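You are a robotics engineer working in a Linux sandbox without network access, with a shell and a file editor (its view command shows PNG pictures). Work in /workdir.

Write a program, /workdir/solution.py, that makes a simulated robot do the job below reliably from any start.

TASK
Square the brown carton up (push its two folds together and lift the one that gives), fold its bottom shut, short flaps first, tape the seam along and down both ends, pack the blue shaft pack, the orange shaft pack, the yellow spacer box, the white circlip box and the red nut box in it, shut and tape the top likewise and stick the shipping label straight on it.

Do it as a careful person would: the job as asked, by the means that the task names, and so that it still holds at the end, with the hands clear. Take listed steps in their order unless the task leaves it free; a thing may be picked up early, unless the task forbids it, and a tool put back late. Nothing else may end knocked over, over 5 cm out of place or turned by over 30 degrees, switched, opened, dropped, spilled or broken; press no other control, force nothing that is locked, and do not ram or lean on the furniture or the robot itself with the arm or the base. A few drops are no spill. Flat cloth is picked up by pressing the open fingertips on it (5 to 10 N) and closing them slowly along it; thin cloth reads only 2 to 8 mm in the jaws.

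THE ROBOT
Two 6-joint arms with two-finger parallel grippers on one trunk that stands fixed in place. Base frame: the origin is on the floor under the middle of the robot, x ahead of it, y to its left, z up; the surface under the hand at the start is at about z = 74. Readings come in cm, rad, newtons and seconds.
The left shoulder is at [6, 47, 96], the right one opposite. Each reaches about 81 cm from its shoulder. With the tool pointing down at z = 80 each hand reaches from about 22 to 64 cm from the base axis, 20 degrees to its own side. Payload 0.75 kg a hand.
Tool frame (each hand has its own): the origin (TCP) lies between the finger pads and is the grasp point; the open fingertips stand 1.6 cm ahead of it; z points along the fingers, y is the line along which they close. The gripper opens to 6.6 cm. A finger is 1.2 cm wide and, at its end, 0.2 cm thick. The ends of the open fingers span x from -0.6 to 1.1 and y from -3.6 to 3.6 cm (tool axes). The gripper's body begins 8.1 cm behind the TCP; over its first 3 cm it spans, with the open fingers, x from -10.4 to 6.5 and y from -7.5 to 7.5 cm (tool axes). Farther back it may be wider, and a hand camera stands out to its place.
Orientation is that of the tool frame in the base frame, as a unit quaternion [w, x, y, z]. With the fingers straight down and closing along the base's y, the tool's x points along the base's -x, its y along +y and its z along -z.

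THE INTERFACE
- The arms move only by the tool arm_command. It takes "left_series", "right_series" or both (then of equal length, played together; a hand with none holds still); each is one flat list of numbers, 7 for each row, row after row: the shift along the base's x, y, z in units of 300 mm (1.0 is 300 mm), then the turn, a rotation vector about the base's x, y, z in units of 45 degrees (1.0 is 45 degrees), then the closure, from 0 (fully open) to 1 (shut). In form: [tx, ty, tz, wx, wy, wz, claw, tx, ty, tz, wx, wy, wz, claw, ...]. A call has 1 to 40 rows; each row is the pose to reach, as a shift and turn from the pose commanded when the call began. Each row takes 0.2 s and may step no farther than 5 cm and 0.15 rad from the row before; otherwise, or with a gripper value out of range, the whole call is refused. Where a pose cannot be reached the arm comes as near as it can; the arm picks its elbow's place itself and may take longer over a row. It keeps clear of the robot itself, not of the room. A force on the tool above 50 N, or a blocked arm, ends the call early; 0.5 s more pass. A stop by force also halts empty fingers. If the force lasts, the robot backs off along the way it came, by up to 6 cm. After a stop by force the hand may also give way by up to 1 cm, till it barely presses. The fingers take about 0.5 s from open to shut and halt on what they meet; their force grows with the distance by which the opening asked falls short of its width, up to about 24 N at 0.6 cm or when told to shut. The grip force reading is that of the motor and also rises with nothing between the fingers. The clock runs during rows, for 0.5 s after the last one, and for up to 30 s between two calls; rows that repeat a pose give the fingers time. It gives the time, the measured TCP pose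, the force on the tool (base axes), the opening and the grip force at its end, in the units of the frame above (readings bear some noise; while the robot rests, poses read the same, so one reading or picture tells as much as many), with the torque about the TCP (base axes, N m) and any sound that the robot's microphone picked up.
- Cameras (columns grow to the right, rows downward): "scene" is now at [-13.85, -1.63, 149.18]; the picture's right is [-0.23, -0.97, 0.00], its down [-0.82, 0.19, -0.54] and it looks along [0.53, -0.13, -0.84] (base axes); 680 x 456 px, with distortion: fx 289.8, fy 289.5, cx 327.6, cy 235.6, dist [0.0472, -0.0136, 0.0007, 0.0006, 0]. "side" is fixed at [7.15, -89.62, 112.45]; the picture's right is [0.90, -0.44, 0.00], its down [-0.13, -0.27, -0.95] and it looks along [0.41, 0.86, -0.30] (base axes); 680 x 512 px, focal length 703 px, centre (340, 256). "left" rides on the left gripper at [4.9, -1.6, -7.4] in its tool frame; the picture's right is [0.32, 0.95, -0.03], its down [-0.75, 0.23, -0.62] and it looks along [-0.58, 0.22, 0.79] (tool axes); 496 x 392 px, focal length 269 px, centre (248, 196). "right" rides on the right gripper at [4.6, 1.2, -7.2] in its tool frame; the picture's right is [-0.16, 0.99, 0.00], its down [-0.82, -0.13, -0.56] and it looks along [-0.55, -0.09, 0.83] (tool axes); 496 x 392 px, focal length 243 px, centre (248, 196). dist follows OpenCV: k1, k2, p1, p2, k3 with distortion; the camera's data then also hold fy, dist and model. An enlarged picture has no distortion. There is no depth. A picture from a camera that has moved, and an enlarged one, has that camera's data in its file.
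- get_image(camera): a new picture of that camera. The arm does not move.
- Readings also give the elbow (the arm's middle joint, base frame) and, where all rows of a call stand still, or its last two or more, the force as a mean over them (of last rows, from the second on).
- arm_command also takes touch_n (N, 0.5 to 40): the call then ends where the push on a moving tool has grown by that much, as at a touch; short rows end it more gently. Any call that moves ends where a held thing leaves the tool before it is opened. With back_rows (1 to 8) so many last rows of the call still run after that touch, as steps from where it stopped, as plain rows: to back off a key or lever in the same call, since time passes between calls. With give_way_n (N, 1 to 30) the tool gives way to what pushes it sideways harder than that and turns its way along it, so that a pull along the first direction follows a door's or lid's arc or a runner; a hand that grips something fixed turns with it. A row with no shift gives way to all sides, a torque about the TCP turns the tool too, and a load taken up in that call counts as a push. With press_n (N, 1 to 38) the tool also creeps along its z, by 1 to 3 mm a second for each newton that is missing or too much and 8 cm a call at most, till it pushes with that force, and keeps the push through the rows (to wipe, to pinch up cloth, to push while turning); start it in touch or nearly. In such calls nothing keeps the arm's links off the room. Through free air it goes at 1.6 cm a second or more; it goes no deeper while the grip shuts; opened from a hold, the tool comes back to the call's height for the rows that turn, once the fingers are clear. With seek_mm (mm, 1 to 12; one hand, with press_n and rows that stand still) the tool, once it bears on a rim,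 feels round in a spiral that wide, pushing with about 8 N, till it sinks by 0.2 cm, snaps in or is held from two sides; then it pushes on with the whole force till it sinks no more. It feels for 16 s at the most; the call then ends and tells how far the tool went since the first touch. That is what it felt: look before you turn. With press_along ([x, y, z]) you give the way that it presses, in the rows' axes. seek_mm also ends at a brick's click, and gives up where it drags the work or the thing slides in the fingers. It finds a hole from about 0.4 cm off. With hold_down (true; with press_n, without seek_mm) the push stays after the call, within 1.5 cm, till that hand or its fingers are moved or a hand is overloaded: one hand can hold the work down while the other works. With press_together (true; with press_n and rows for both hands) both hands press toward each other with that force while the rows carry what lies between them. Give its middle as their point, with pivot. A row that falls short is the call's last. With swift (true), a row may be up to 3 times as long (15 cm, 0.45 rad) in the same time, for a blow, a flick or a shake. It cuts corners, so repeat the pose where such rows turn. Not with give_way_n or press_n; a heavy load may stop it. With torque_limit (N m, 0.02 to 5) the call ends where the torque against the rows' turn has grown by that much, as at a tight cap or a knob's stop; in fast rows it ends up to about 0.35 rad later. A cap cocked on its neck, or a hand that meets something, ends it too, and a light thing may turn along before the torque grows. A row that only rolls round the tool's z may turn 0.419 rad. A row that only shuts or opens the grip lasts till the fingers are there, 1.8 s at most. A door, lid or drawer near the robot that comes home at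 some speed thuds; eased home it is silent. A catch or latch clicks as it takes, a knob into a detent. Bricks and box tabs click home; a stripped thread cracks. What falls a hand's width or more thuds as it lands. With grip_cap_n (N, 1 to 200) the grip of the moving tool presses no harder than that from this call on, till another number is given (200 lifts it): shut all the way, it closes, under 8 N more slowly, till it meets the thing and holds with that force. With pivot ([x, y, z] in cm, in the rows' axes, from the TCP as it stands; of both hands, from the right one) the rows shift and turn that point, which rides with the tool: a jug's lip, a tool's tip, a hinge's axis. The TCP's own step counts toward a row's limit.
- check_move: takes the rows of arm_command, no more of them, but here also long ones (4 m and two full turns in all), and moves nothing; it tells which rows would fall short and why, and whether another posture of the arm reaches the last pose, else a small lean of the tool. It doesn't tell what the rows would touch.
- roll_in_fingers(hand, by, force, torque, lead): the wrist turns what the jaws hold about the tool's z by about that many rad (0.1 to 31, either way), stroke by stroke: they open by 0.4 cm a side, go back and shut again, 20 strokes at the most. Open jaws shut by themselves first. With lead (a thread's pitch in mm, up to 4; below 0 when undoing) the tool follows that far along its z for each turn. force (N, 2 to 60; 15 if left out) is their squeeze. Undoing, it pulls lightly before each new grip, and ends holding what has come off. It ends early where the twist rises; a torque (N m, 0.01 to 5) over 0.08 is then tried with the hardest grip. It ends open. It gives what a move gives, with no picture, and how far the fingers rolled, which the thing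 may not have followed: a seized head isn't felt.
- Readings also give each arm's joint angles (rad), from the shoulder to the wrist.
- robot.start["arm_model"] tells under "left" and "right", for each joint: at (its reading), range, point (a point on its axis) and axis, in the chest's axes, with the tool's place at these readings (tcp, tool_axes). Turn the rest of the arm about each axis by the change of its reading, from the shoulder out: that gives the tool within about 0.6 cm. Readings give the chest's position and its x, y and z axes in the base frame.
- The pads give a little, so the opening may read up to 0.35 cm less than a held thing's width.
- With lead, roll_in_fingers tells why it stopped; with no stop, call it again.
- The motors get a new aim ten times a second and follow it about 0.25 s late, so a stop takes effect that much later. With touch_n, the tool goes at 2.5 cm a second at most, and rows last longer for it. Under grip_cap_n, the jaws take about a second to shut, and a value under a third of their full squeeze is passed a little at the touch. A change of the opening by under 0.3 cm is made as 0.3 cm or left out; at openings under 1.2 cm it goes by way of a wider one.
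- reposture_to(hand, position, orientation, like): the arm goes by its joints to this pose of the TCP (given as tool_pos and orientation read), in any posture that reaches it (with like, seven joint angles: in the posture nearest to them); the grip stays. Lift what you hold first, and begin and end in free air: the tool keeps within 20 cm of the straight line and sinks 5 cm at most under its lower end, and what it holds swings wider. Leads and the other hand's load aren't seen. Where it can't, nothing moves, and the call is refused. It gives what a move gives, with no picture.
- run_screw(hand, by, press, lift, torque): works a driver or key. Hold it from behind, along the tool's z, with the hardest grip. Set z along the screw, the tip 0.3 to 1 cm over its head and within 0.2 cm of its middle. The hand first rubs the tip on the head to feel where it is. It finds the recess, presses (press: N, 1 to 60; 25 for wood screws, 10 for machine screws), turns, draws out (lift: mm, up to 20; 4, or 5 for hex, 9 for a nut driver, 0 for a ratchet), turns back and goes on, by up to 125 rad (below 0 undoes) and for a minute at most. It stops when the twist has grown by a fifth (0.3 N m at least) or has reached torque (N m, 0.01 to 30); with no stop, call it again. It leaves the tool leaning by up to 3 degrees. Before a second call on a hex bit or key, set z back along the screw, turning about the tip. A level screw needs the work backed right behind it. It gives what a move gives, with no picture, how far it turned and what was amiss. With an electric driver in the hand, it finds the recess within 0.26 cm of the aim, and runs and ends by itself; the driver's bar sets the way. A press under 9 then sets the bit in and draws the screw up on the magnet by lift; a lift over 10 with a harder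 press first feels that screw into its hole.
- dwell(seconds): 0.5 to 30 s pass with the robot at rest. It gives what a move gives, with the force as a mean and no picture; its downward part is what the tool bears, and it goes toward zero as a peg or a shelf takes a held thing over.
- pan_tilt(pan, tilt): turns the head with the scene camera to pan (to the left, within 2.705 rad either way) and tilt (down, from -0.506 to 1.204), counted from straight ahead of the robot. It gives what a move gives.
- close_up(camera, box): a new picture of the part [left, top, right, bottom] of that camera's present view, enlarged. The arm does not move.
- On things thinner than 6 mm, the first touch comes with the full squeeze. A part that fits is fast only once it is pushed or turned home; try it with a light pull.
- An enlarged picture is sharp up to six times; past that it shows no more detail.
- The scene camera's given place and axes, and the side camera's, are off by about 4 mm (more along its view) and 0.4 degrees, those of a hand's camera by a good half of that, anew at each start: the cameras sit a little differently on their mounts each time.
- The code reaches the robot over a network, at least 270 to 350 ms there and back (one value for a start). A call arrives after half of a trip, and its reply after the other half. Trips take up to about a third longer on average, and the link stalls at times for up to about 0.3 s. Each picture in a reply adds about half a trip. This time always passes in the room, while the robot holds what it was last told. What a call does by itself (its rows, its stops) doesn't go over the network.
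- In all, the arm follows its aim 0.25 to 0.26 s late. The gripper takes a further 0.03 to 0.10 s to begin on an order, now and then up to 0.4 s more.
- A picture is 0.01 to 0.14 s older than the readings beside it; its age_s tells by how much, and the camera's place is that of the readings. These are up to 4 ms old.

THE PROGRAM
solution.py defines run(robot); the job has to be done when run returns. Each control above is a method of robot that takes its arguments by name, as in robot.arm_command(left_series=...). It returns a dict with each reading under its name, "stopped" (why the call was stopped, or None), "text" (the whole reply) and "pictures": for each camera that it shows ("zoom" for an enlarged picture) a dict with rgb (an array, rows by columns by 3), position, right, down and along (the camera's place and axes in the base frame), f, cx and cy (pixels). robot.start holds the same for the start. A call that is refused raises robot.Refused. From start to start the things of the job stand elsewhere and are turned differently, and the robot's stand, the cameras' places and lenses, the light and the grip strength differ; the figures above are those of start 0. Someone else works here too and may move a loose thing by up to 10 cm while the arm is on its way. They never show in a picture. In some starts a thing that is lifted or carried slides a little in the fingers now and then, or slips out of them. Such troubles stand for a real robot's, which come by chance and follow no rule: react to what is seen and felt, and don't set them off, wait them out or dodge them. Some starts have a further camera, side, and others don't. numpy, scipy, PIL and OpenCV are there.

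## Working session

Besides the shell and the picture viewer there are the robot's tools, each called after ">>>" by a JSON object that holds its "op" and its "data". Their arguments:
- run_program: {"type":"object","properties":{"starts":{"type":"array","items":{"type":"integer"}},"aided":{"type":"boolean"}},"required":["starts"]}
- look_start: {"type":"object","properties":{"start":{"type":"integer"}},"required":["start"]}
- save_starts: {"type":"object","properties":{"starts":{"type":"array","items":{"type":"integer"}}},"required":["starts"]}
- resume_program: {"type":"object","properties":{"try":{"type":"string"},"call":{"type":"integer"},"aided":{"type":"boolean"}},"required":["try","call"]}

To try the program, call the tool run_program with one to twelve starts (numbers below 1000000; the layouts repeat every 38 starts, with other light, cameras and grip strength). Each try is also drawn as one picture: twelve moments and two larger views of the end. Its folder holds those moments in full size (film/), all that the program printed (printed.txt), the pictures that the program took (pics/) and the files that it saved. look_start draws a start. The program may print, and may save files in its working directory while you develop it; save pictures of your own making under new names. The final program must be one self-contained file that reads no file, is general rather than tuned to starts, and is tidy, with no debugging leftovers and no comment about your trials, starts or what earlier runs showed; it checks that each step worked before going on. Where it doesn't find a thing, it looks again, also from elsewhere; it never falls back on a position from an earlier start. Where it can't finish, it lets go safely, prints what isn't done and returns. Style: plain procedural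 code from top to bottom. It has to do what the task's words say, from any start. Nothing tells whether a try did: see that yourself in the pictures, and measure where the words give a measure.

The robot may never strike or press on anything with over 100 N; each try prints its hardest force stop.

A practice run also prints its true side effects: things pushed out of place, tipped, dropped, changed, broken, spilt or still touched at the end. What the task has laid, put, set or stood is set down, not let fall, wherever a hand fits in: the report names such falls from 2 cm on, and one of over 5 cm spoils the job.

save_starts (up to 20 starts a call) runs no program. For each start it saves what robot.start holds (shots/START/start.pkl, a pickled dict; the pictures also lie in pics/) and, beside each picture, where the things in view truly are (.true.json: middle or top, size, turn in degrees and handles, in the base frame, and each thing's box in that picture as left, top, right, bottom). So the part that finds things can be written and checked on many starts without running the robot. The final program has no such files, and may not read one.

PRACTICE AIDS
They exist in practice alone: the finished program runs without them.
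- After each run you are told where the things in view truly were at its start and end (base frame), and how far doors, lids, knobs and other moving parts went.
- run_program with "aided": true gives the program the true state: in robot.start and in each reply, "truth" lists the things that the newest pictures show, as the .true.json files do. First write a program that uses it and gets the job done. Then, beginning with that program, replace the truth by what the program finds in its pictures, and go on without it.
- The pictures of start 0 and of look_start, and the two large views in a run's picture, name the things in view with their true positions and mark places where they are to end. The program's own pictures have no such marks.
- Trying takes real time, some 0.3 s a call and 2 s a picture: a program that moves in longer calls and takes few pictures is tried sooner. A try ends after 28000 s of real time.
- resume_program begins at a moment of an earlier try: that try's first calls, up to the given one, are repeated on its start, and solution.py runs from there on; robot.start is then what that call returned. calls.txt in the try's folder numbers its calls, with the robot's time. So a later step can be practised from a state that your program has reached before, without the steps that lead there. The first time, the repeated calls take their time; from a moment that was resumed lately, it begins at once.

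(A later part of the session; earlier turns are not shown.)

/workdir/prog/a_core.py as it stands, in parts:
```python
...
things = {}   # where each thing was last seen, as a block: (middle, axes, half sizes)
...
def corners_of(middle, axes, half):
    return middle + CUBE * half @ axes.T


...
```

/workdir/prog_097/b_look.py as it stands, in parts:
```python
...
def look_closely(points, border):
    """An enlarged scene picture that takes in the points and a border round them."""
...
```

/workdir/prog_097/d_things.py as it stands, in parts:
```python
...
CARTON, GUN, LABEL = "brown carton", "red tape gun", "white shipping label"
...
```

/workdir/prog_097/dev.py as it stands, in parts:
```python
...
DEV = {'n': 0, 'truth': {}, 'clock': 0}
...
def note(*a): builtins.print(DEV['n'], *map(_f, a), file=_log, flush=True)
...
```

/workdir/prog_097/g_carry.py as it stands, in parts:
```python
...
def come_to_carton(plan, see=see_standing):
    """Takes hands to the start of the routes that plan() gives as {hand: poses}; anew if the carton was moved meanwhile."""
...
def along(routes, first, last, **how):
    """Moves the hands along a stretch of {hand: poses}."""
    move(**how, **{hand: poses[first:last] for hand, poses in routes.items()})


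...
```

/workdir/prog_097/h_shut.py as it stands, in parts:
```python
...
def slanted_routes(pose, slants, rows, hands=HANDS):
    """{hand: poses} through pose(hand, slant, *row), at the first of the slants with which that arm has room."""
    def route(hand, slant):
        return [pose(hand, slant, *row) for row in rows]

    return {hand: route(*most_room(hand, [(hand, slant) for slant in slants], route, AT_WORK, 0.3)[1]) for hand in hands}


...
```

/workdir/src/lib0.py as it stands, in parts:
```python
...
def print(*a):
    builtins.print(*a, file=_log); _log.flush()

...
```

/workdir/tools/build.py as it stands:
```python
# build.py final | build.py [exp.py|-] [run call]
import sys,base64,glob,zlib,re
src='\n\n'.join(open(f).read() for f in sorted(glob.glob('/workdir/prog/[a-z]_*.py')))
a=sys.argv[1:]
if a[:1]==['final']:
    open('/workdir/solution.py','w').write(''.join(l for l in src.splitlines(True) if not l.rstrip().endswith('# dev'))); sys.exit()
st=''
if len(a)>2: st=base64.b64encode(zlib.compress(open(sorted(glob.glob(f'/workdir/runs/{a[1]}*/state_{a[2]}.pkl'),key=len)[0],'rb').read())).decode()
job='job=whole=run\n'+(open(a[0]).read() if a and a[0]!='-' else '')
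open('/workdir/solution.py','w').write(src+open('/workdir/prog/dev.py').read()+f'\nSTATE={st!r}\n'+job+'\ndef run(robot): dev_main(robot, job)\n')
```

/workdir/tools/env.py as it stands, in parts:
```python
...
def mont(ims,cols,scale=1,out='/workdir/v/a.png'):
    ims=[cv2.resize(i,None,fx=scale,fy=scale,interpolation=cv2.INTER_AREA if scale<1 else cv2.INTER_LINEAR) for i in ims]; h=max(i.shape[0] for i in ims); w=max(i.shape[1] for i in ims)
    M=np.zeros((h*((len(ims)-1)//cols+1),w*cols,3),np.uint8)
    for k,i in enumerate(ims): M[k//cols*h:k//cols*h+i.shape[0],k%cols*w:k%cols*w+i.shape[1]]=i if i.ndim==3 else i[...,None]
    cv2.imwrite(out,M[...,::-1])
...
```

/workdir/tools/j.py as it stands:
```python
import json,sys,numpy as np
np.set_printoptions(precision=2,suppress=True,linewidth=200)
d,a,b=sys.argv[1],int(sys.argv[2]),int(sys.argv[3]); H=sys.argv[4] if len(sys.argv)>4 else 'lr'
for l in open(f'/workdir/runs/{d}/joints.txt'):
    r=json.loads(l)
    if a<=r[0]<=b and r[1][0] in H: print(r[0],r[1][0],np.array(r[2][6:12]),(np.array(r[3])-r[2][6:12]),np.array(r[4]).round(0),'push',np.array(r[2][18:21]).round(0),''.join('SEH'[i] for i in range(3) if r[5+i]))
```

```bash
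cd /workdir && cat prog/h_shut.py; sed -n '/^def square_up/,$p' prog/f_square.py; sed -n '/^def fit_carton/,/^def /p' prog/f_square.py; sed -n '2480,2495p' solution.py
```

```text
# ------------------------------------------------------------------ folding the flaps

def on_carton(tip, fingers, opening, hand="right"):
    """A pose that is given in the carton's own frame; for the left hand, turned by half a turn about the carton's middle."""
    middle, axes, _ = things[CARTON]
    axes = axes @ turn(Z, 180 * (hand == "left"))
    return middle + axes @ tip, axes @ fingers, opening


def with_both(pose, rows, **how):
    """Moves both hands through pose(hand, *row) for each of the rows."""
    move(**how, **{hand: [pose(hand, *row) for row in rows] for hand in HANDS})


def slanted_routes(pose, slants, rows, hands=HANDS):
    """{hand: poses} through pose(hand, slant, *row), at the first of the slants with which that arm has room."""
    def route(hand, slant):
        return [pose(hand, slant, *row) for row in rows]

    return {hand: route(*most_room(hand, [(hand, slant) for slant in slants], route, AT_WORK, 0.3)[1]) for hand in hands}


def behind_short_flap(hand, slant, angle, back=0.0):
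    """A pose with both fingertips on the outside of a short flap."""
    return on_carton([END + back, 0, HINGE_HEIGHTS[1]] + turn(Y, -angle) @ [0.7, 0, 5], tool(lean(-X, slant), x=-Z), 5.6, hand)


def inside_flap(hand, slant, outward, angle, up=0.0):
    """A pose with the fingertips on the inside of a flap that leans out by this angle."""
    c, s = cos_sin(angle)
    return on_carton(outward * (CARTON_HALF - 0.9 + 6 * s) + (4.9 + 6 * c + up) * Z, tool(lean(-X, slant), x=X), 0, hand)


def astride_long_flap(hand, roll, opening, up, back=0.0, aside=3.2):
    """A pose with one finger outside a long flap and the other, whose place is given, over the short flap beside it."""
    fingers = turn(Y, 62) @ turn(Z, -roll) @ tool(-Z, x=X)
    return on_carton([END - 4.3 + back, -aside, HINGE_HEIGHTS[1] + up] + opening / 2 * fingers[:, 1], fingers, opening, hand)


def astride_seam(hand, slant, up, opening=5.0, aside=0.0):
    """A pose with a fingertip over each long flap: for the right hand near the middle, for the left one at its end."""
    return on_carton([4 if hand == "right" else 11, -aside, CARTON_HALF[2] + 0.3 + up], tool(lean(-X, slant), x=X), opening, hand)


def bend_flaps_outward(*ways):
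    """Bends the short flaps (X) or the long ones (-Y) outward: opposite ones at once, so that the pushes balance."""
    rows = [(ways[0], -30, 5)] + [(way, angle) for way in ways for angle in (-25, 0, 20, 36, 37, 36, 10, -25)] + [(ways[-1], -25, 5)]
    along(come_to_carton(lambda: slanted_routes(inside_flap, (35, 43, 50, 58, 65), rows)), 1, None, step=0.9)


def crease_short_flaps():
    """Folds both short flaps in at once. They spring back half way. A long flap that leans inward would block them."""
    if max(world["upper flaps"][::2]) > 3.5:
        bend_flaps_outward(-Y)
        see_standing(np.where([1, 0, 1, 0], -10, world["upper flaps"]))
    rows = [(-20, 3), (-20, 1)] + [(angle,) for angle in (0, 22, 45, 70, 90, 110, 80, 45)] + [(45, 7)]
    routes = come_to_carton(lambda: slanted_routes(behind_short_flap, (50, 44, 56, 38), rows))
    near, _, far, _ = world["upper flaps"]
    along(routes, 1, -3, step=0.8)
    look("scene"); angles("shorts")  # dev
    along(routes, -3, None, step=1.2)
    world["upper flaps"] = (min(near, 3), 55, min(far, 3), 55)


def drawing_over_route(hand):
    """Poses that take a hand astride its long flap: from above or, if that leans inward already, from the end."""
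    angle = world["upper flaps"][2 * (hand == "left")]
    if angle > 15:
        rows = [(48, 6.6, up, back) for up, back in ((1.4, 8), (1.2, 4), (1.2, 0))]
    else:
        rows = [(20, 6.6, up, back, 4.6 - 0.11 * np.clip(angle, -25, 3)) for up, back in ((4.3, 7.5), (4.3, 2), (3.2, 0))]
        rows += [(20, 6.6, -0.8), (35, 6.6, -0.3)]
    return [astride_long_flap(hand, *row) for row in rows + [(48, 6.6, 0), (62, 6.6, 0.2), (80, 6.6, 0.3)]]


def draw_long_flaps_over():
    """Each hand holds a short flap down with one finger, and draws a long flap over it with the other."""
    routes = come_to_carton(lambda: {hand: drawing_over_route(hand) for hand in HANDS})
    along(routes, 1, 4, step=1.2)
    exert(left=-26 * Z, right=-26 * Z)
    along(routes, 4, None, step=1, push={hand: things[CARTON][1] @ [0, -5 * SIDE[hand], -26] for hand in HANDS})
    show("rolled"); look("scene"); angles()  # dev
    for _ in range(3):
        with_both(astride_long_flap, [(80, opening, 0.3) for opening in (6.6, 4.6, 2.2)], step=0.3, hold=3, push=dict.fromkeys(HANDS, -26 * Z))
        show("closed")  # dev
        see_standing((65, 90, 65, 90), (52, 90, 52, 90))
        if world["upper flaps"][2] > 58 and max(reading(hand, "width") for hand in HANDS) < 2.9:
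            return
    raise Trouble("the long flaps do not come over the short ones")


def leave_long_flap(hand, opening):
    move(step=0.4, hold=1, push={hand: 0 * Z}, **{hand: [astride_long_flap(hand, 80, opening, 0.35)]})
    move(step=1, **{hand: [astride_long_flap(hand, 80, opening, up, back) for up, back in ((opening / 8.5, 0), (0.8, 4), (1.2, 8))]})


def press_long_flaps_down():
    """The right hand takes both long flaps over from above, and presses them shut once the left hand is out."""
    leave_long_flap("right", 6.6)
    see_standing((40, 88, 68, 90), (30, 86, 65, 90))
    route = [astride_seam("right", 45, up, 6.6, aside) for up, aside in ((10, 3.5), (6, 3), (5.2, 0), (1.5, -0.2))]
    travel("right", route)
    move(step=0.8, right=route[1:])
    look("scene"); angles("astride"); show("astride", ["right"])  # dev
    leave_long_flap("left", 4.5)
    look("scene"); angles("fork out")  # dev
    move(step=0.5, right=[astride_seam("right", 45, 0.5, 6.6), astride_seam("right", 45, 0, 6.6)])
    exert(right=-12 * Z)
    show("held", ["right"])  # dev
    if pose_now("right")[0][2] > pose_sent("right")[0][2] + 1.2:
        raise Trouble("the flaps do not go down")
    see_shut()


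def hold_shut():
    """The left hand's pads hold the long flaps and the carton down."""
    routes = come_to_carton(lambda: slanted_routes(astride_seam, (17, 19, 22, 26, 32), [(4,), (-0.1,)], ["left"]), see_shut)
    along(routes, 1, None, step=0.8)
    exert(left=-22 * Z)
    show("held", ["left"])  # dev


def fold_shut():
    """Folds the short flaps in and the long ones over them. The left hand stays and holds these down."""
    if world["upper flaps"][2] > 72:
        return hold_shut()
    if max(world["upper flaps"][::2]) <= 15:
        crease_short_flaps()
    draw_long_flaps_over()
    ckpt()  # dev
    press_long_flaps_down()
    hold_shut()
    exert(right=0 * Z)
    move(right=[shifted("right", 5 * Z)])
    park("right")
    see_shut()
def square_up():
    """Opens the flat carton, and folds it on past upright until it stays square."""
    tries = list(zip((0, -0.15, 0.15, -0.3, 0.3) * 2, [15] * 5 + [22] * 5))
    for _ in range(len(tries)):
        (middle, axes, _), angle = things[CARTON], world["corner angle"]
        fold = (middle - (HALF_LENGTH + HALF_WIDTH * cos_sin(angle)[0]) * axes[:, 0]) * FLAT + (world["table"] + MAT + BOARD) * Z
        fold, u, angle = see_lying(fold, axes[:, 0], (angle, 90, 2, 22, 45, 70, 110))
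        if angle > 86:
            return
        room, plan = squaring_plan(fold, u, angle)
        if room > 0.1 or angle > 30 or not drag_to_roomier_place(fold, u, angle, room):
            if room < -1:
                raise Trouble("the hands have no room at the carton's folds")
            height, force = tries.pop(0)
            opened = take_folds(fold, u, angle, plan, height - 0.5 * (12 < angle < 54), force)
            if opened:
                fold, u, held = raise_fold(fold, u, opened, plan)
                if held > 90:
                    lean_over(fold, u, held, 4 if angle < 65 else min(3 * (90 - angle), 30))
        free_hands()
    raise Trouble("the carton does not stay square")
def fit_carton(blocks, guesses, spread, least=0.57):
    """Fits blocks(numbers) to a new picture of the carton, and searches for it if need be. The numbers begin with x, y and yaw."""
    def shape(numbers):
        return as_parts(blocks(numbers))

    def fitted(border, groups):
        view = look_closely(np.vstack([part for group in groups for part in shape(group[0])]), border)
        fit = max((best_fit(view, "brown", hidden_part(view), shape, group, spread, 0.35) for group in groups), key=lambda fit: fit[1] * fit[2])
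        dev_view("carton", view, parts=shape(fit[0]), guesses=guesses); note("carton fit", *fit); angles()  # dev
        return fit[0], fit[1] * (fit[2] > 0.3)

    numbers, agreement = fitted(5, [[guess] for guess in guesses])
    if agreement < 0.7:
        steps = (0, 3.5, -3.5, 7, -7, 10.5, -10.5)
        shifts = np.pad(list(itertools.product(steps, steps, (0, 15, -15))), ((0, 0), (0, len(spread) - 3)))
        numbers, agreement = fitted(5, [[fitted(15, [guess + shifts for guess in guesses])[0]], [numbers]])
    if agreement < least:
        raise Trouble("the carton is not as expected")
    solids[CARTON] = blocks(numbers)
    return numbers


def lying_frame(x, y, yaw, corner_angle, tilt=0.0):
            print(f"While clearing the hands: {trouble}.")


def run(robot):
    wake_up(robot)
    steps = [("finding the things", survey),
             ("making room", make_room),
             ("squaring the carton up", square_up),
             ("standing it on its top", lambda: carry_by_flaps(world["packing place"])),
             ("laying the tape gun ready", lambda: slide_gun([GUN_SLANT])),
             ("bringing the carton to the taping place", lambda: carry_by_flaps(world["taping place"])),
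             ("shutting and taping its bottom", seal),
             ("bringing it to the packing place", lambda: carry_by_ends(world["packing place"])),
             ("turning it over", lambda: carry_by_ends(world["packing place"], 1)),
             ("spreading its flaps", splay_flaps),
             *[(f"packing the {name}", functools.partial(pack, name)) for name in PACKS + BOXES],
```

```bash
cd /workdir && ls runs/097_start25/pics | tail -12 | tr '\n' ' '; awk '$1>=575' runs/097_start26/log.txt | cut -c1-190 | head -32; python3 - <<'E'
exec(open('/workdir/tools/env.py').read())
import glob
f=[sorted(glob.glob('runs/097_start25/pics/*'))[k] for k in (-14,-13,-12)]+[sorted(glob.glob('runs/097_start26/pics/*'))[k] for k in (-9,-8,-7)]
print(f); mont([cv2.resize(cv2.imread(x)[:,:,::-1],(420,282)) for x in f],3,1)
E
```

```text
349_zoom.json 349_zoom.png 350_zoom.json 350_zoom.png 351_zoom.json 351_zoom.png 362_zoom.json 362_zoom.png 363_zoom.json 363_zoom.png 364_zoom.json 364_zoom.png 575 carton fit [ 35.26   0.02 -93.13  87.79 -15.   -14.5   -8.21 -14.74] 1.00 0.76
575  carton (43.00 -0.60 79.80) -93.00 90  {backT:-9.3 frontT:-9.9 leftT:-15.1 leftwall:92.1 rightT:-14.9 rightwall:92.1}
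577 pinch l p [35.93 14.33 89.15] dp [-0.16 -0.21 -0.12] dR [ 0.1 -0.1 -0.9] F [ 0.2  2.2 12.6] w 0.25
577 pinch r p [ 34.28 -14.54  89.03] dp [-0.19 -0.03 -0.24] dR [ 0.2  0.3 -0.5] F [2.8 2.8 3.1] w 0.25
579 carried l p [28.64 -5.67 89.98] dp [-0.1  -0.22  0.21] dR [-0.1 -0.4 -0.8] F [-6.8 18.3 -8.8] w 0.25
579 carried r p [ 46.35 -28.69  89.69] dp [-0.1  -0.15 -0.08] dR [ 0.3  0.6 -0.7] F [-8.1 -1.7 -7.7] w 0.25
580  carton (43.90 -12.20 80.60) -52.00 90  {backT:-9.3 frontT:-9.9 leftT:-10.6 leftwall:92.1 rightT:-10.1 rightwall:92.1}
584 carton fit [ 37.7  -17.05 -52.14  88.24  -9.79  -9.8   -8.64 -14.74] 1.00 0.74
584  carton (43.90 -12.20 79.80) -52.00 90  {backT:-9.3 frontT:-9.9 leftT:-10.5 leftwall:92.1 rightT:-10.4 rightwall:92.1}
584 CKPT shutting and taping its top t 1349.80 cpu 76.89
585 carton fit [ 37.7  -17.05 -52.13  88.15  -9.77  -9.65  -8.66 -14.74] 1.00 0.73
585  carton (43.90 -12.20 79.80) -52.00 90  {backT:-9.3 frontT:-9.9 leftT:-10.5 leftwall:92.1 rightT:-10.4 rightwall:92.1}
586 tape [ 0.77  0.82  0.84  1.52 -0.03  1.21  1.13  3.13  3.06  3.12  1.27]
587 carton fit [ 37.75 -17.1  -52.02  88.12  90.    90.    90.11  90.  ] 0.69 0.50
587  carton (43.90 -12.20 79.80) -52.00 90  {backT:-9.3 frontT:-9.9 leftT:-10.5 leftwall:92.1 rightT:-10.4 rightwall:92.1}
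588 carton fit [ 37.72 -17.07 -52.    88.04  90.    90.    90.    90.  ] 0.71 0.51
588  carton (43.90 -12.20 79.80) -52.00 90  {backT:-9.3 frontT:-9.9 leftT:-10.5 leftwall:92.1 rightT:-10.4 rightwall:92.1}
589 carton fit [ 37.76 -17.11 -51.98  87.71  90.    90.    90.08  90.  ] 0.69 0.50
589  carton (43.90 -12.20 79.80) -52.00 90  {backT:-9.3 frontT:-9.9 leftT:-10.5 leftwall:92.1 rightT:-10.4 rightwall:92.1}
591 carton fit [ 37.11 -20.45 -72.41  88.1   90.    90.    90.    90.  ] 0.66 0.54
591  carton (44.50 -18.10 79.80) -72.00 90  {backT:-9.3 backwall:87.9 frontT:-9.9 leftT:3.3 leftwall:92.1 rightT:-10.4 rightwall:92.1}
592 carton fit [ 37.13 -20.46 -72.41  88.06  90.    90.    90.    90.  ] 0.67 0.54
592  carton (44.50 -18.10 79.80) -72.00 90  {backT:-9.3 backwall:87.9 frontT:-9.9 leftT:3.3 leftwall:92.1 rightT:-10.4 rightwall:92.1}
593 carton fit [ 37.12 -20.48 -72.43  87.87  90.    90.    90.    90.  ] 0.67 0.54
593  carton (44.50 -18.10 79.80) -72.00 90  {backT:-9.3 backwall:87.9 frontT:-9.9 leftT:3.2 leftwall:92.1 rightT:-10.4 rightwall:92.1}
593 TROUBLE the carton is not as expected (seal:1948 fold_shut:1612 hold_shut:1603 come_to_carton:1427 see_shut:1417 see_standing:1408 fit_carton:1185)
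593 CKPT trouble t 1360.70 cpu 82.28
606 carton fit [ 37.11 -20.47 -72.37  87.99  -9.56  56.2   -7.44  55.  ] 0.87 0.87
606  carton (44.50 -18.20 79.80) -72.00 90  {backT:-9.3 rightT:-10.4 rightwall:92.1}
607 tape [ 0.97  0.97 -0.61 -1.66 -0.72 -1.47 -1.41  0.34  0.13  0.38  1.07]
607 roomiest left -1.12 (-160 -17)
607 TROUBLE the left hand has no room (seal:1947 carry_by_ends:1990 come_to_carton:1423 <lambda>:1990 route_of:1985 roomiest:466)
['runs/097_start25/pics/348_zoom.json', 'runs/097_start25/pics/348_zoom.png', 'runs/097_start25/pics/349_zoom.json', 'runs/097_start26/pics/661_zoom.png', 'runs/097_start26/pics/662_zoom.json', 'runs/097_start26/pics/662_zoom.png']Traceback (most recent call last):
  File "<stdin>", line 4, in <module>
TypeError: 'NoneType' object is not subscriptable
```

View /workdir/v/a.png

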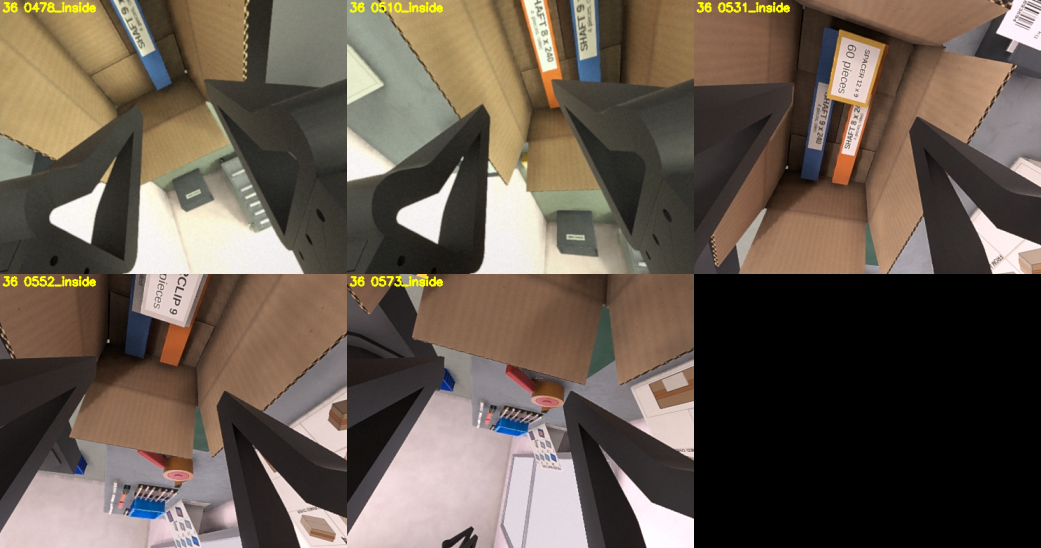

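```bash
cd /workdir && cat prog/j_tape.py prog/k_flip.py; python3 - <<'E'
exec(open('/workdir/tools/env.py').read())
import glob
f=sorted(glob.glob('runs/097_start25/pics/*_scene.png'))[-2:]
print(f); mont([cv2.resize(cv2.imread(x)[100:330,200:540,::-1],(510,345)) for x in f],2,1)
E
```

```text
# ------------------------------------------------------------------ taping

# The roller's way over the carton, as rows of u, height and the gun's slant.
UP_RIGHT_END = [(17.5, 0.8, -55), (14.7, 0.5, -55), (14.7, 3, -57), (14.7, 5.4, -58)]
OVER_EDGE = [(16, 6.5, -55), (15, 7.8, -40), (12.2, 7.5, -15)]
TO_MIDDLE = [(12.2, 7.5, -15), (12, 6.15, -15), (0, 6.15, -15)]
FROM_MIDDLE = [(0.5, 7.2, -10), (0.5, 6.15, -10), (-8, 6.15, 0), (-13.3, 6.15, 15)]
ROUND_EDGE = [(-14.5, 7, 30), (-16, 6.3, 45), (-15.8, 4.6, 56)]
DOWN_LEFT_END = [(-15.8, 4.6, 56), (-14.7, 4.4, 57), (-14.7, 2.2, 60), (-14.7, 0, 63)]
CUT_OFF = [(-15.4, 0, 35), (-20, 1, 35), (-19, 12, 20)]
BESIDE_GUN = (GUN, "table", "left")
TAB_HEIGHTS = (3.8, 1.4)   # where the tape has to show on the ends


def gun_on_carton(along_seam, height, slant):
    """The gun's middle and axes with its roller in the plane of the seam."""
    middle, axes, _ = things[CARTON]
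    gun_axes = axes @ turn(Y, 90 - slant) @ turn(X, 90)
    return middle + axes @ [along_seam, 0, height] - gun_axes @ GUN_ROLLER, gun_axes


def taping_route(rows):
    """The right hand's poses for rows of the roller's way; with less slant where the arm would not reach."""
    def route(way, height, slant):
        return [holding_at("right", gun_on_carton(way, height, slant))]

    return [route(*most_room("right", [(way, height, share * slant) for share in np.linspace(1, 0.6, 11)], route, (*solids, *HANDS, "table"), 0.7)[1])[0]
            for way, height, slant in rows]


def route_to_gun(slant, swivel=0, frame=None):
    """Poses that lead to the gun's handle, just behind the roll."""
    fingers = turn(Z, swivel) @ tool(lean(X, slant), x=X)
    return [in_frame(frame or things[GUN], GUN_GRIP + (slant - GUN_SLANT) / 35 * X + up * Z, fingers, 5.5) for up in (10, 3, 0)]


def take_gun():
    """Takes the gun without disturbing the left hand, even if that needs more than one try."""
    for _ in range(3):
        find(GUN)
        _, grip = most_room("right", itertools.product(GUN_SLANTS[:-2], GUN_SWIVELS), route_to_gun, BESIDE_GUN, 0.9)
        note("roomiest", "gun", _, grip)  # dev
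        try:
            return take("right", GUN, functools.partial(route_to_gun, *grip))
        except Trouble as trouble:
            note("RETRY", str(trouble))  # dev
            print(f"Trouble in taking the gun: {trouble}.")
            free_hand("right")
    raise Trouble("the gun cannot be taken")


def slide_gun(slants):
    """Slides the gun to the place nearest its own where it can be gripped at one of these slants while the carton is at the taping place."""
    def handy(place, enough):
        return (min(gap_to_others(GUN, block) for block in gun_blocks(*place[:2])) > enough - 0.9
                and most_room("right", zip(slants), lambda slant: route_to_gun(slant, 0, place), BESIDE_GUN, enough)[0] >= enough)

    middle, axes, half = world.setdefault("gun's place", find(GUN))
    shifts = sorted((length([x, y, yaw / 10]), x, y, yaw) for x in range(-6, 15) for y in range(-6, 7) for yaw in (0, 9, -9, 18, -18))
    for size, x, y, yaw in shifts:
        goal = middle + [x, y, 0], turn(Z, yaw) @ axes, half
        with carton_imagined(carton_blocks(*standing_frame(*world["taping place"]), SHUT, world["lower flaps"])):
            if not handy(goal, min(1.2 + size, 1.8)):
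                continue
        note("slide gun", x, y, yaw, shift_between(goal, things[GUN]))  # dev
        if shift_between(goal, things[GUN]) < 0.5:
            return
        room, grip = most_room("right", itertools.product(GUN_SLANTS, GUN_SWIVELS),
                               lambda *grip: route_to_gun(*grip) + route_to_gun(*grip, goal)[::-1], BESIDE_GUN)
        note("roomiest", "slide", room, grip)  # dev
        if room > 0:
            grasp("right", GUN, functools.partial(route_to_gun, *grip))
            move(step=0.6, swing=2, hold=1, right=[holding_at("right", goal)])
            leave("right", goal)
            return park("right")


def put_gun_back():
    (middle, axes, _), own = find(GUN), world["gun's place"]
    if length(middle - own[0]) > 3.5 or np.degrees(angle_between(axes, own[1])) > 22:
        slide_gun(GUN_SLANTS)


def beside_seam(up):
    """The pose in which one pad of the left hand holds the carton down at its far edge, out of the gun's way."""
    fingers = tool(lean(heading(-35), 58), x=-Z) @ turn(Z, -40)
    return on_carton([-4, 6.8, CARTON_HALF[2] + 0.3 + up] + FULL_OPENING / 2 * fingers[:, 1], fingers, FULL_OPENING)


def roll_on(rows, push):
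    """Rolls through the rows, and presses from the second on.

    Where the arm goes farther than the carton lets the roller, the gun has tilted in the jaws; the arm then follows up.
    """
    move(step=0.8, swing=4, right=taping_route(rows[:1]))
    for row in rows[1:-1]:
        for _ in range(3):
            move(step=0.6, swing=4, hold=2, push={"left": -22 * Z - 0.7 * push * FLAT, "right": push},
                 left=[pose_sent("left")], right=taping_route([row]))
            middle, axes = carried_frame("right")
            roller, give = middle + axes @ GUN_ROLLER, push + 10 * (push @ axes[:, 1]) * axes[:, 1]
            beyond = (roller - on_carton([row[0], 0, row[1]], axes, 0)[0]) @ unit(push)
            back = -beyond * give / (give @ unit(push))
            axes = matrix_of(np.cross(axes[:, 0], back) / (GUN_ROLLER - GUN_GRIP)[0]) @ axes
            note_grip("right", GUN, (roller + back - axes @ GUN_ROLLER, axes))
            dev_gun("on %.2f" % beyond)  # dev
            if beyond < 0.35:
                break
    move(step=0.6, swing=4, right=taping_route(rows[-2:]))
    dev_gun("rolled")  # dev


def lift_roller(rows):
    """Eases the roller off the carton and looks how the gun sits in the jaws by now."""
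    move(step=0.7, swing=5, push={"left": -22 * Z, "right": 0 * Z}, left=[pose_sent("left")], right=taping_route(rows))
    see_in_hand("right")
    dev_gun("seen")  # dev


def run_tape(force):
    """Rolls the tape up the right end, along the seam and down the left end, and cuts it."""
    travel("right", taping_route([(19, 9, -22)] + UP_RIGHT_END + TO_MIDDLE + ROUND_EDGE))
    see_in_hand("right")
    link["sounds"] = ""  # dev
    lift_roller(UP_RIGHT_END[:1])
    roll_on(UP_RIGHT_END, -force * see_shut()[1])
    lift_roller(OVER_EDGE)
    roll_on(TO_MIDDLE, -force * Z)
    exert(left=0 * Z)
    move(left=[shifted("left", Z), astride_seam("left", 35, 4)])
    travel("left", [beside_seam(up) for up in (4, 0)])
    move(step=1, left=[beside_seam(0)])
    exert(left=-22 * Z)
    lift_roller(FROM_MIDDLE[:1])
    _, u, _ = see_shut()
    roll_on(FROM_MIDDLE, -force * Z)
    lift_roller(ROUND_EDGE)
    roll_on(DOWN_LEFT_END, force * u)
    move(step=0.6, swing=3, right=taping_route(CUT_OFF[:1]))
    lift_roller(CUT_OFF[1:2])
    move(right=taping_route(CUT_OFF[2:]))
    exert(left=0 * Z)
    move(left=[beside_seam(4)])
    park("left")


def tape_shows(view, spots):
    """For each spot (u, height) in the plane of the seam, whether it is more strongly coloured than the board on both sides, or glints."""
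    middle, axes, _ = things[CARTON]
    points = np.array([[[way, side, height] for side in (-1.2, 1.2, -4.2, 4.2)] for way, height in spots])
    pixels = project(view, middle + points @ axes.T)[0].astype(np.float32)
    red, _, blue = cv2.remap(colour_logs(view, 2.0), pixels, None, cv2.INTER_LINEAR, borderMode=cv2.BORDER_REPLICATE).T
    contrast = (red - blue)[:2].mean(0) / (red - blue)[2:].max(0) + 3 * (red[:2].mean(0) - red[2:].max(0))
    dev_view("tape", view, pixels=pixels); note("tape", contrast)  # dev
    hidden = cv2.remap(hidden_part(view).astype(np.uint8), pixels, None, cv2.INTER_NEAREST).any(1)
    return (contrast > 1.35) & (hidden | (np.abs(red[2] - red[3]) < 0.3))


def tape_on_top_and_left_end():
    """Looks at the flaps, which no hand is on. Without tape they are not shut: half open, they can have the same outline."""
    see_standing(world["upper flaps"], SHUT, (46, 90, 46, 90), HALF_OPEN, (0, 55, 0, 55), (33, 85, 0, 85), (0, 85, 33, 85))
    spots = [(-CARTON_HALF[0], height) for height in TAB_HEIGHTS] + [(way, CARTON_HALF[2]) for way in range(-12, 13, 3)]
    taped = tape_shows(look_closely(corners_of(*things[CARTON]), 3), spots)
    if taped[2:].sum() > 2:
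        see_standing(SHUT, spread=2)
    elif world["upper flaps"][2] > 72:
        see_standing(HALF_OPEN, spread=2)
    return taped.all()


def tape_on_right_end():
    """The scene camera cannot see this end; the right hand's can."""
    def route(back, up, slant):
        return [on_carton([END + back, 0, up], tool(lean(-X, slant), x=-Z), FULL_OPENING)]

    travel("right", route(*roomiest("right", itertools.product((6, 9), (7, 10), (25, 15, 35)), route)))
    view = look("right")
    park("right")
    return tape_shows(view, [(CARTON_HALF[0], height) for height in TAB_HEIGHTS]).all()


def seal():
    """Shuts the carton and tapes it; again as long as the tape shows a gap."""
    forces = [7, 8.5]
    while not (tape_on_top_and_left_end() and tape_on_right_end()):
        if not forces:
            raise Trouble("the tape does not lie all along the seam and down both ends")
        if shift_between(things[CARTON], (*standing_frame(*world["taping place"]), CARTON_HALF)) > 2.5:
            carry_by_ends(world["taping place"])
        fold_shut()
        take_gun()
        as_taken = arms["right"]["grip"]
        run_tape(forces.pop(0))
        arms["right"]["grip"] = as_taken
        put_down("right", things[GUN])
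        park("right")
# ------------------------------------------------------------------ turning the carton over

def on_end_wall(hand, frame, height, twist, tilt, out=0.0, up=0.0):
    """The pose in which both pads of a hand bear on the end wall on its side."""
    half_turn = turn(Z, 180 * (hand == "left"))
    tip = [CARTON_HALF[0] + 0.6 * abs(cos_sin(tilt)[1]) + out, 0, height]
    return in_frame((frame[0] + up * Z, frame[1] @ half_turn), tip, turn(X, twist) @ tool(lean(-X, 90 - tilt), x=Z), FULL_OPENING)


def squeezing_route(hand, goal, way, twist, tilt):
    """Poses that come at an end wall, carry the carton to the goal and leave it. With a way of 1 or -1 they roll it over."""
    middle, axes, _ = things[CARTON]
    start, height = np.array([*middle[:2], yaw_of(axes[:, 0])]), -1.5 if way else 2.5
    poses = [on_end_wall(hand, (middle, axes), height, twist, tilt, out, up) for out, up in ((2.5, 6), (2, 0), (0, 0))]
    for t, lift in [(t, 2.5 if way else 0.8) for t in np.linspace(0, 1, 19)] + [(1, 0)]:
        (place, level), (c, s) = standing_frame(*(start + t * (goal - start))), cos_sin(180 * t * abs(way))
        rolled = level @ turn(X, 180 * t * way)
        above_mat = (place[2] - world["table"] - MAT + height) * c if c > 0 else (height - CARTON_HALF[2]) * c
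        frame = place * FLAT + (world["table"] + MAT + min(above_mat + lift + 20 * s, 21)) * Z - height * rolled[:, 2], rolled
        poses.append(on_end_wall(hand, frame, height, twist, tilt * c))
    return poses + [on_end_wall(hand, frame, height, twist, tilt * c, out, up) for out, up in ((2.5, 0.3), (3, 7))]


def carry_by_ends(goal, way=0):
    """Takes the standing carton between both hands and stands it at the goal; with a way of 1 or -1, the other way up."""
    grips = sorted(itertools.product(range(-180, 180, 10), (17, -17)), key=lambda grip: -grip[1] * cos_sin(grip[0])[0])

    def route_of(hand):
        return squeezing_route(hand, goal, way, *roomiest(hand, grips, lambda *grip: squeezing_route(hand, goal, way, *grip), AT_WORK))

    def squeeze(yaw):
        return {hand: 18 * SIDE[hand] * heading(yaw) for hand in HANDS}

    routes = come_to_carton(lambda: {hand: route_of(hand) for hand in HANDS})
    along(routes, 1, 2)
    along(routes, 2, 3, step=0.5)
    exert(**squeeze(yaw_of(things[CARTON][1][:, 0])))
    show("squeeze")  # dev
    along(routes, 3, 4, step=0.6)
    along(routes, 4, -3, step=1.5, swing=5, push=squeeze(goal[2]))
    show("carried"); look("scene"); angles()  # dev
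    along(routes, -3, -2, step=0.4, hold=1)
    exert(left=0 * Z, right=0 * Z)
    along(routes, -2, None, step=1.2)
    if way:
        world.update({"lower flaps": SHUT, "upper flaps": OPEN})
    note_standing(goal)
    see_standing()
['runs/097_start25/pics/315_scene.png', 'runs/097_start25/pics/326_scene.png']
```

View /workdir/v/a.png

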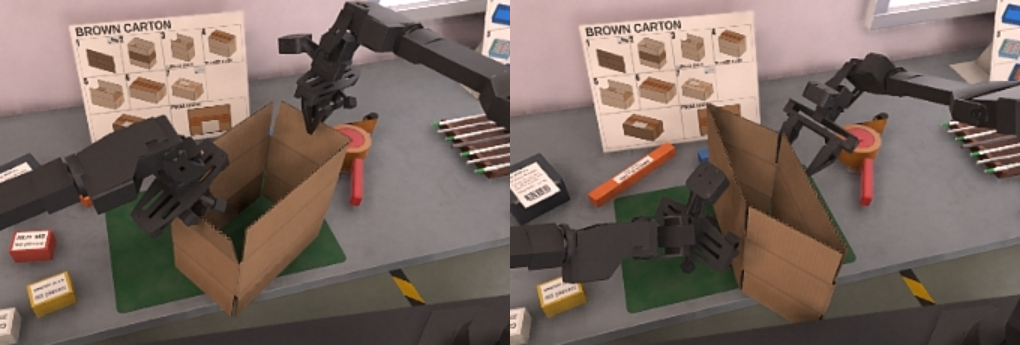

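```bash
cd /workdir && for d in runs/09[567]_*; do awk -v d=${d#runs/} '/carton fit/{f=$0} /shorts/{ if(!n++){ sub(/.*\[/,"",f); sub(/\].*/,"",f); split(f,a," "); $1="";$2="";$3="";$4="";$5="";$6=""; gsub(/(back|right)wall:[0-9.]* ?/,""); print d, a[3],a[4], "->", $0}}' $d/log.txt; done | sed 's/_start/\//' | cut -c1-130; python3 - <<'E'
import glob,re,numpy as np
for f in sorted(glob.glob('/workdir/runs/09[567]_*/log.txt')):
    last=None
    for l in open(f):
        if re.match(r'\d+  carton',l): last=l
        m=re.match(r'(\d+) tape \[(.*)\]',l)
        if m:
            v=np.array(m[2].split(),float)
            if len(v)>2 and 0<(v[2:]>1.35).sum()<9: print(f[14:-8],m[1],(v>1.35).astype(int),last[last.index('{'):][:60].strip())
E
```

```text
095/1 -52.19 89.32 ->       -52.00 90 {leftB:104.0 leftwall:88.4 rightB:108.0 }
095/10 -52.99 90.26 ->       -53.00 90 {leftB:102.5 leftwall:88.4 rightB:107.3 }
095/15 -51.74 87.85 ->       -49.00 90 {leftB:101.8 leftwall:87.6 rightB:106.7 }
095/19 -52.53 89.57 ->       -52.00 90 {leftB:106.2 leftwall:87.6 rightB:108.2 }
095/3 -51.76 88.54 ->       -51.00 90 {leftB:103.8 leftwall:87.6 rightB:107.6 }
095/36 -53.73 89.96 ->       27.00 90 {backB:5.0 leftwall:67.9}
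095/5 -52.32 89.25 ->       -52.00 90 {leftB:106.2 leftwall:88.2 rightB:107.5 }
095/7 -52.74 89.85 ->       -53.00 90 {leftB:105.6 rightB:110.7}
096/1 -52.09 89.62 ->       -52.00 90 {leftB:101.5 leftwall:88.4 rightB:107.4 }
096/15 -51.51 88.3 ->       -50.00 90 {leftB:102.0 leftwall:87.9 rightB:107.0 }
096/19 -52.79 89.54 ->       -53.00 90 {leftB:106.3 leftwall:88.4 rightB:106.9 }
096/20 -51.56 89. ->       -52.00 90 {leftB:106.7 leftwall:88.0 rightB:108.1 }
096/23 -52.3 89.76 ->       -52.00 90 {leftB:105.5 leftwall:87.6 rightB:110.8 }
096/28 -52.66 89.43 ->       -52.00 90 {leftB:102.9 rightB:109.3}
096/33 -53.1 89.79 ->       -54.00 90 {leftB:103.0 rightB:107.5}
096/36 -52.92 89.6 ->       -53.00 90 {leftB:102.5 leftwall:88.0 rightB:107.0 }
096/5 -52.01 89.14 ->       -51.00 90 {leftB:107.7 leftwall:88.2 rightB:107.0 }
097/1 -51.93 89.47 ->       -51.00 90 {leftB:104.0 leftwall:88.1 rightB:109.1 }
097/15 -50.87 87.98 ->       -49.00 90 {leftB:103.6 leftwall:87.6 rightB:108.3 }
097/2 -52.44 89. ->       -51.00 90 {leftB:102.5 leftwall:87.7 rightB:105.7 }
097/20 -52.49 89.62 ->       -53.00 90 {leftB:105.5 rightB:110.0}
097/21 -51.79 88.25 ->       -50.00 90 {leftB:105.0 leftwall:87.8 rightB:104.9 }
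097/23 -52.87 89.82 ->       -53.00 90 {leftB:105.3 rightB:108.4}
097/25 -51.93 88.67 ->       6.00 90 {leftwall:41.2 rightB:1.9 }
097/26 -52.75 89.48 ->       -53.00 90 {leftB:105.0 rightB:106.9}
097/28 -52.77 89.86 ->       -52.00 90 {leftB:103.4 rightB:105.6}
097/33 -52.67 90.16 ->       -53.00 90 {leftB:104.4 rightB:108.9}
097/5 -52.09 88.73 ->       -51.00 90 {leftB:105.1 leftwall:87.6 rightB:108.5 }
096_start15 566 [1 1 1 1 1 1 1 1 0 0 0] {}
096_start19 381 [1 1 1 1 1 1 1 0 0 0 1] {}
097_start1 243 [0 0 0 0 1 0 0 0 0 0 0] {leftB:-4.0}
097_start15 630 [0 0 0 0 0 1 0 0 0 1 0] {backT:-10.2 frontT:-8.5 leftT:-10.5 rightT:-11.2}
097_start2 218 [0 0 0 0 1 0 0 0 0 1 0] {rightB:-2.4}
097_start20 229 [0 0 0 0 1 0 0 0 0 0 0] {leftB:-2.3}
097_start20 581 [0 0 1 0 0 0 0 0 0 1 0] {backT:-9.4 frontT:-10.3 leftT:-10.9 leftwall:91.9 rightT:-1
097_start21 672 [0 0 0 1 0 0 0 0 0 1 0] {backT:-9.6 frontT:-9.7 leftT:-10.2 rightT:-10.1}
097_start23 234 [0 0 0 0 0 0 0 0 0 1 0] {rightB:-3.1}
097_start23 598 [0 0 0 1 0 1 0 0 0 0 0] {backT:-9.9 frontT:-9.4 leftT:-10.7 rightT:-11.4}
097_start25 278 [0 0 0 0 0 1 0 0 0 0 0] {rightB:-8.1}
097_start26 216 [0 0 0 0 1 0 0 0 0 0 0] {leftB:-3.7}
097_start26 586 [0 0 0 1 0 0 0 1 1 1 0] {backT:-9.3 frontT:-9.9 leftT:-10.5 leftwall:92.1 rightT:-10
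097_start28 235 [0 0 0 0 1 0 0 0 0 0 0] {}
097_start28 556 [0 0 0 0 0 1 0 0 0 1 0] {backT:-10.8 frontT:-9.5 leftT:-10.3 rightT:-10.6}
097_start33 245 [0 0 0 0 1 0 0 0 0 1 0] {}
097_start33 563 [0 0 0 0 0 0 0 0 0 1 0] {backT:-10.3 frontT:-9.4 leftT:-10.5 leftwall:92.1 rightT:-1
097_start5 540 [0 0 0 1 0 0 0 0 0 0 0] {backT:-9.8 frontT:-10.3 leftT:-10.5 leftwall:91.9 rightT:-1
```

```bash
cd /workdir && cat > exp/x.py <<'E'
def job(robot):
    def full(t):
        look_closely(corners_of(*things[CARTON]), 12); T=DEV['truth']; c=T[CARTON]
        note(t,c['centre'],c['yaw'],c['tilt'],{k[13:].replace(' flap','').replace('bottom','B').replace(' ',''):str(t['now']) for k,t in sorted(T.items()) if 'now' in t and t['n']==DEV['n'] and 'top' not in k})
    full('start')
    rows = [(-20, 3), (-20, 1)] + [(a,) for a in (-10,-5,0,4,8,12,16,22,30,45)]
    routes = come_to_carton(lambda: slanted_routes(behind_short_flap, (50, 44, 56, 38), rows))
    for k in range(1,len(rows)):
        along(routes,k,k+1,step=0.8); full(rows[k])
E
python3 tools/build.py exp/x.py 097_start25 276
```

```text
(no output)
```

>>> {"op": "resume_program", "data": {"try": "097_start25", "call": 276, "aided": true}}

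```text
start 25: the program ran to its end; ended at 664 s after 26 calls; force stops 0; side effects: ct carton back bottom is still touched; ct carton right bottom is still touched; ct carton left bottom is still touched; picture: runs/098_start25/film.png
truly, at the start (base frame, cm): brown carton middle [41.4, -7.2, 75.1], turned -65.0 degrees; blue shaft pack middle [70.2, -19.3, 76.2], turned 103.0 degrees; brown carton inside top [37.4, -9.1, 83.3], turned -65.0 degrees; orange shaft pack middle [64.6, 9.0, 76.2], turned 129.0 degrees; yellow spacer box middle [33.1, 22.7, 76.8], turned -73.0 degrees; white circlip box middle [47.1, 17.5, 76.8], turned -128.0 degrees; red nut box middle [45.2, 27.7, 76.8], turned -94.0 degrees; shipping label middle [58.1, 30.2, 82.3], turned -57.0 degrees; brown carton left bottom flap middle [31.2, -5.9, 75.8], turned to 0.0 degrees (shut 90.0, open 0.0); brown carton front bottom flap middle [33.1, -11.0, 75.1], turned to 0.0 degrees (shut 90.0, open 0.0); brown carton left wall middle [39.1, -2.2, 75.8], turned to 2.0 degrees (shut 90.0, open 0.0); brown carton left top flap middle [47.0, 1.5, 75.8], turned to 0.0 degrees (shut 90.0, open 0.0); brown carton front top flap middle [49.7, -3.4, 75.1], turned to 0.0 degrees (shut 90.0, open 0.0); brown carton back bottom flap middle [39.9, -25.5, 76.1], turned to 0.0 degrees (shut 90.0, open 0.0); brown carton back wall middle [48.2, -21.7, 76.1], turned to 178.0 degrees (shut 90.0, open 0.0); brown carton back top flap middle [56.4, -17.9, 76.1], turned to 0.0 degrees (shut 90.0, open 0.0)
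truly, at the end (base frame, cm): brown carton middle [31.6, -22.7, 88.1], turned -3.0 degrees; blue shaft pack middle [70.2, -19.3, 76.2], turned 103.0 degrees; brown carton inside top [32.0, -14.6, 92.6], turned -3.0 degrees; orange shaft pack middle [64.6, 9.0, 76.2], turned 129.0 degrees; yellow spacer box middle [33.1, 22.7, 76.8], turned -73.0 degrees; white circlip box middle [27.6, 32.1, 76.8], turned 91.0 degrees; red nut box middle [45.2, 27.7, 76.8], turned -94.0 degrees; shipping label middle [58.1, 30.2, 82.3], turned -57.0 degrees; brown carton right bottom flap middle [50.0, -16.9, 96.9], turned to 2.5 degrees (shut 90.0, open 0.0); brown carton left bottom flap middle [23.0, -15.5, 96.9], turned to 1.4 degrees (shut 90.0, open 0.0); brown carton back bottom flap middle [41.5, -9.6, 97.3], turned to -1.4 degrees (shut 90.0, open 0.0); brown carton front bottom flap middle [31.6, -22.8, 97.3], turned to -1.0 degrees (shut 90.0, open 0.0); brown carton right wall middle [50.2, -17.0, 88.1], turned to 54.8 degrees (shut 90.0, open 0.0); brown carton left wall middle [22.9, -15.4, 88.1], turned to 54.8 degrees (shut 90.0, open 0.0); brown carton back wall middle [41.5, -9.7, 88.1], turned to 125.2 degrees (shut 90.0, open 0.0); brown carton right top flap middle [50.1, -17.1, 79.4], turned to 0.0 degrees (shut 90.0, open 0.0)
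truly, parts that move: brown carton left bottom flap turns from 90 (shut) to 0 (open) degrees: 0 at the start, -14.6 to 12.9 on the way, 1.4 at the end; brown carton front bottom flap turns from 90 (shut) to 0 (open) degrees: 0 at the start, -1.8 to 0.2 on the way, -1 at the end; brown carton left wall turns from 90 (shut) to 0 (open) degrees: 2 at the start, 2 to 97.5 on the way, 54.8 at the end; brown carton left top flap turns from 90 (shut) to 0 (open) degrees: 0 at the start, 0 to 0 on the way, 0 at the end; brown carton front top flap turns from 90 (shut) to 0 (open) degrees: 0 at the start, 0 to 1.4 on the way, 1.2 at the end; brown carton back bottom flap turns from 90 (shut) to 0 (open) degrees: 0 at the start, -2.4 to 0.1 on the way, -1.4 at the end; brown carton back wall turns from 90 (shut) to 0 (open) degrees: 178 at the start, 45 to 178 on the way, 125.2 at the end; brown carton back top flap turns from 90 (shut) to 0 (open) degrees: 0 at the start, 0 to 0.2 on the way, 0.2 at the end
```

```bash
cd /workdir && cut -c1-190 runs/098_start25/log.txt | sed 's/backwall:[0-9.]* //; s/ rightwall:[0-9.]*//'; python3 tools/j.py 098_start25 283 296 r | cut -c1-200
```

```text
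277 start (30.60 -20.80 88.10) -52.00 90 {backB:-1.0 frontB:0.2 leftB:-0.7 leftwall:89.0 rightB:-8.1}
280 carton fit [ 37.83 -15.81 -51.94  88.67  -1.98  -8.29   0.44  -0.32] 1.00 0.87
280  carton (30.60 -20.80 88.10) -52.00 90  {rightB:-8.1}
282 (-20 1) (30.60 -20.80 88.10) -52.00 90 {backB:-1.0 frontB:0.2 leftB:-0.7 leftwall:89.0 rightB:-8.1}
284 (-10) (30.60 -20.80 88.10) -52.00 90 {backB:-1.0 frontB:0.2 leftB:-0.7 leftwall:89.0 rightB:-8.1}
286 (-5) (30.60 -20.80 88.10) -52.00 90 {backB:-1.0 frontB:0.2 leftB:-0.7 leftwall:89.0 rightB:-8.0}
288 (0) (30.60 -20.80 88.10) -51.00 90 {backB:-1.0 frontB:0.2 leftB:0.8 leftwall:89.0 rightB:-6.0}
290 (4) (30.60 -20.80 88.10) -51.00 90 {backB:-1.0 frontB:0.2 leftB:3.3 leftwall:88.9 rightB:-2.8}
292 (8) (30.70 -20.80 88.10) -51.00 90 {backB:-1.0 frontB:0.2 leftB:6.6 leftwall:88.7 rightB:0.3}
294 (12) (30.80 -21.00 88.10) -51.00 90 {backB:-1.0 frontB:0.2 leftB:8.2 leftwall:88.1 rightB:5.2}
296 (16) (30.80 -21.20 88.10) -50.00 90 {backB:-1.0 frontB:0.2 leftB:9.4 leftwall:87.0 rightB:10.6}
298 (22) (30.80 -21.20 88.10) -49.00 90 {backB:-1.0 frontB:0.2 leftB:12.9 leftwall:86.6 rightB:14.7}
300 (30) (31.10 -22.20 88.10) -15.00 90 {backB:-1.3 frontB:-1.0 leftB:2.4 leftwall:59.8 rightB:2.6}
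302 (45) (31.60 -22.70 88.10) -3.00 90 {backB:-1.4 frontB:-1.0 leftB:1.4 leftwall:54.8 rightB:2.5}
302 CKPT end t 663.10 cpu 1.17
283 r [ 0.12  0.61  1.14  0.74  1.86 -2.13] [-0.    0.   -0.    0.   -0.   -0.01] [15.  1.  0.] push [0. 0. 0.] E
285 r [ 0.13  0.61  1.16  0.74  1.86 -2.13] [-0.    0.   -0.    0.   -0.   -0.01] [15.  1.  0.] push [0. 0. 0.] E
287 r [ 0.14  0.6   1.17  0.74  1.85 -2.12] [-0.    0.   -0.    0.   -0.01 -0.01] [14.  2.  0.] push [0. 0. 0.] E
289 r [ 0.14  0.59  1.18  0.75  1.84 -2.12] [-0.    0.   -0.   -0.   -0.   -0.01] [15.  0.  0.] push [0. 0. 0.] E
291 r [ 0.15  0.58  1.19  0.75  1.83 -2.12] [-0.01  0.   -0.   -0.   -0.   -0.  ] [16. -1.  0.] push [0. 0. 0.] E
293 r [ 0.16  0.58  1.2   0.75  1.83 -2.12] [-0.01  0.   -0.   -0.   -0.   -0.  ] [15.  0.  0.] push [0. 0. 0.] E
295 r [ 0.16  0.57  1.22  0.75  1.82 -2.12] [-0.01 -0.   -0.   -0.   -0.   -0.  ] [16. -1. -0.] push [0. 0. 0.] E
```

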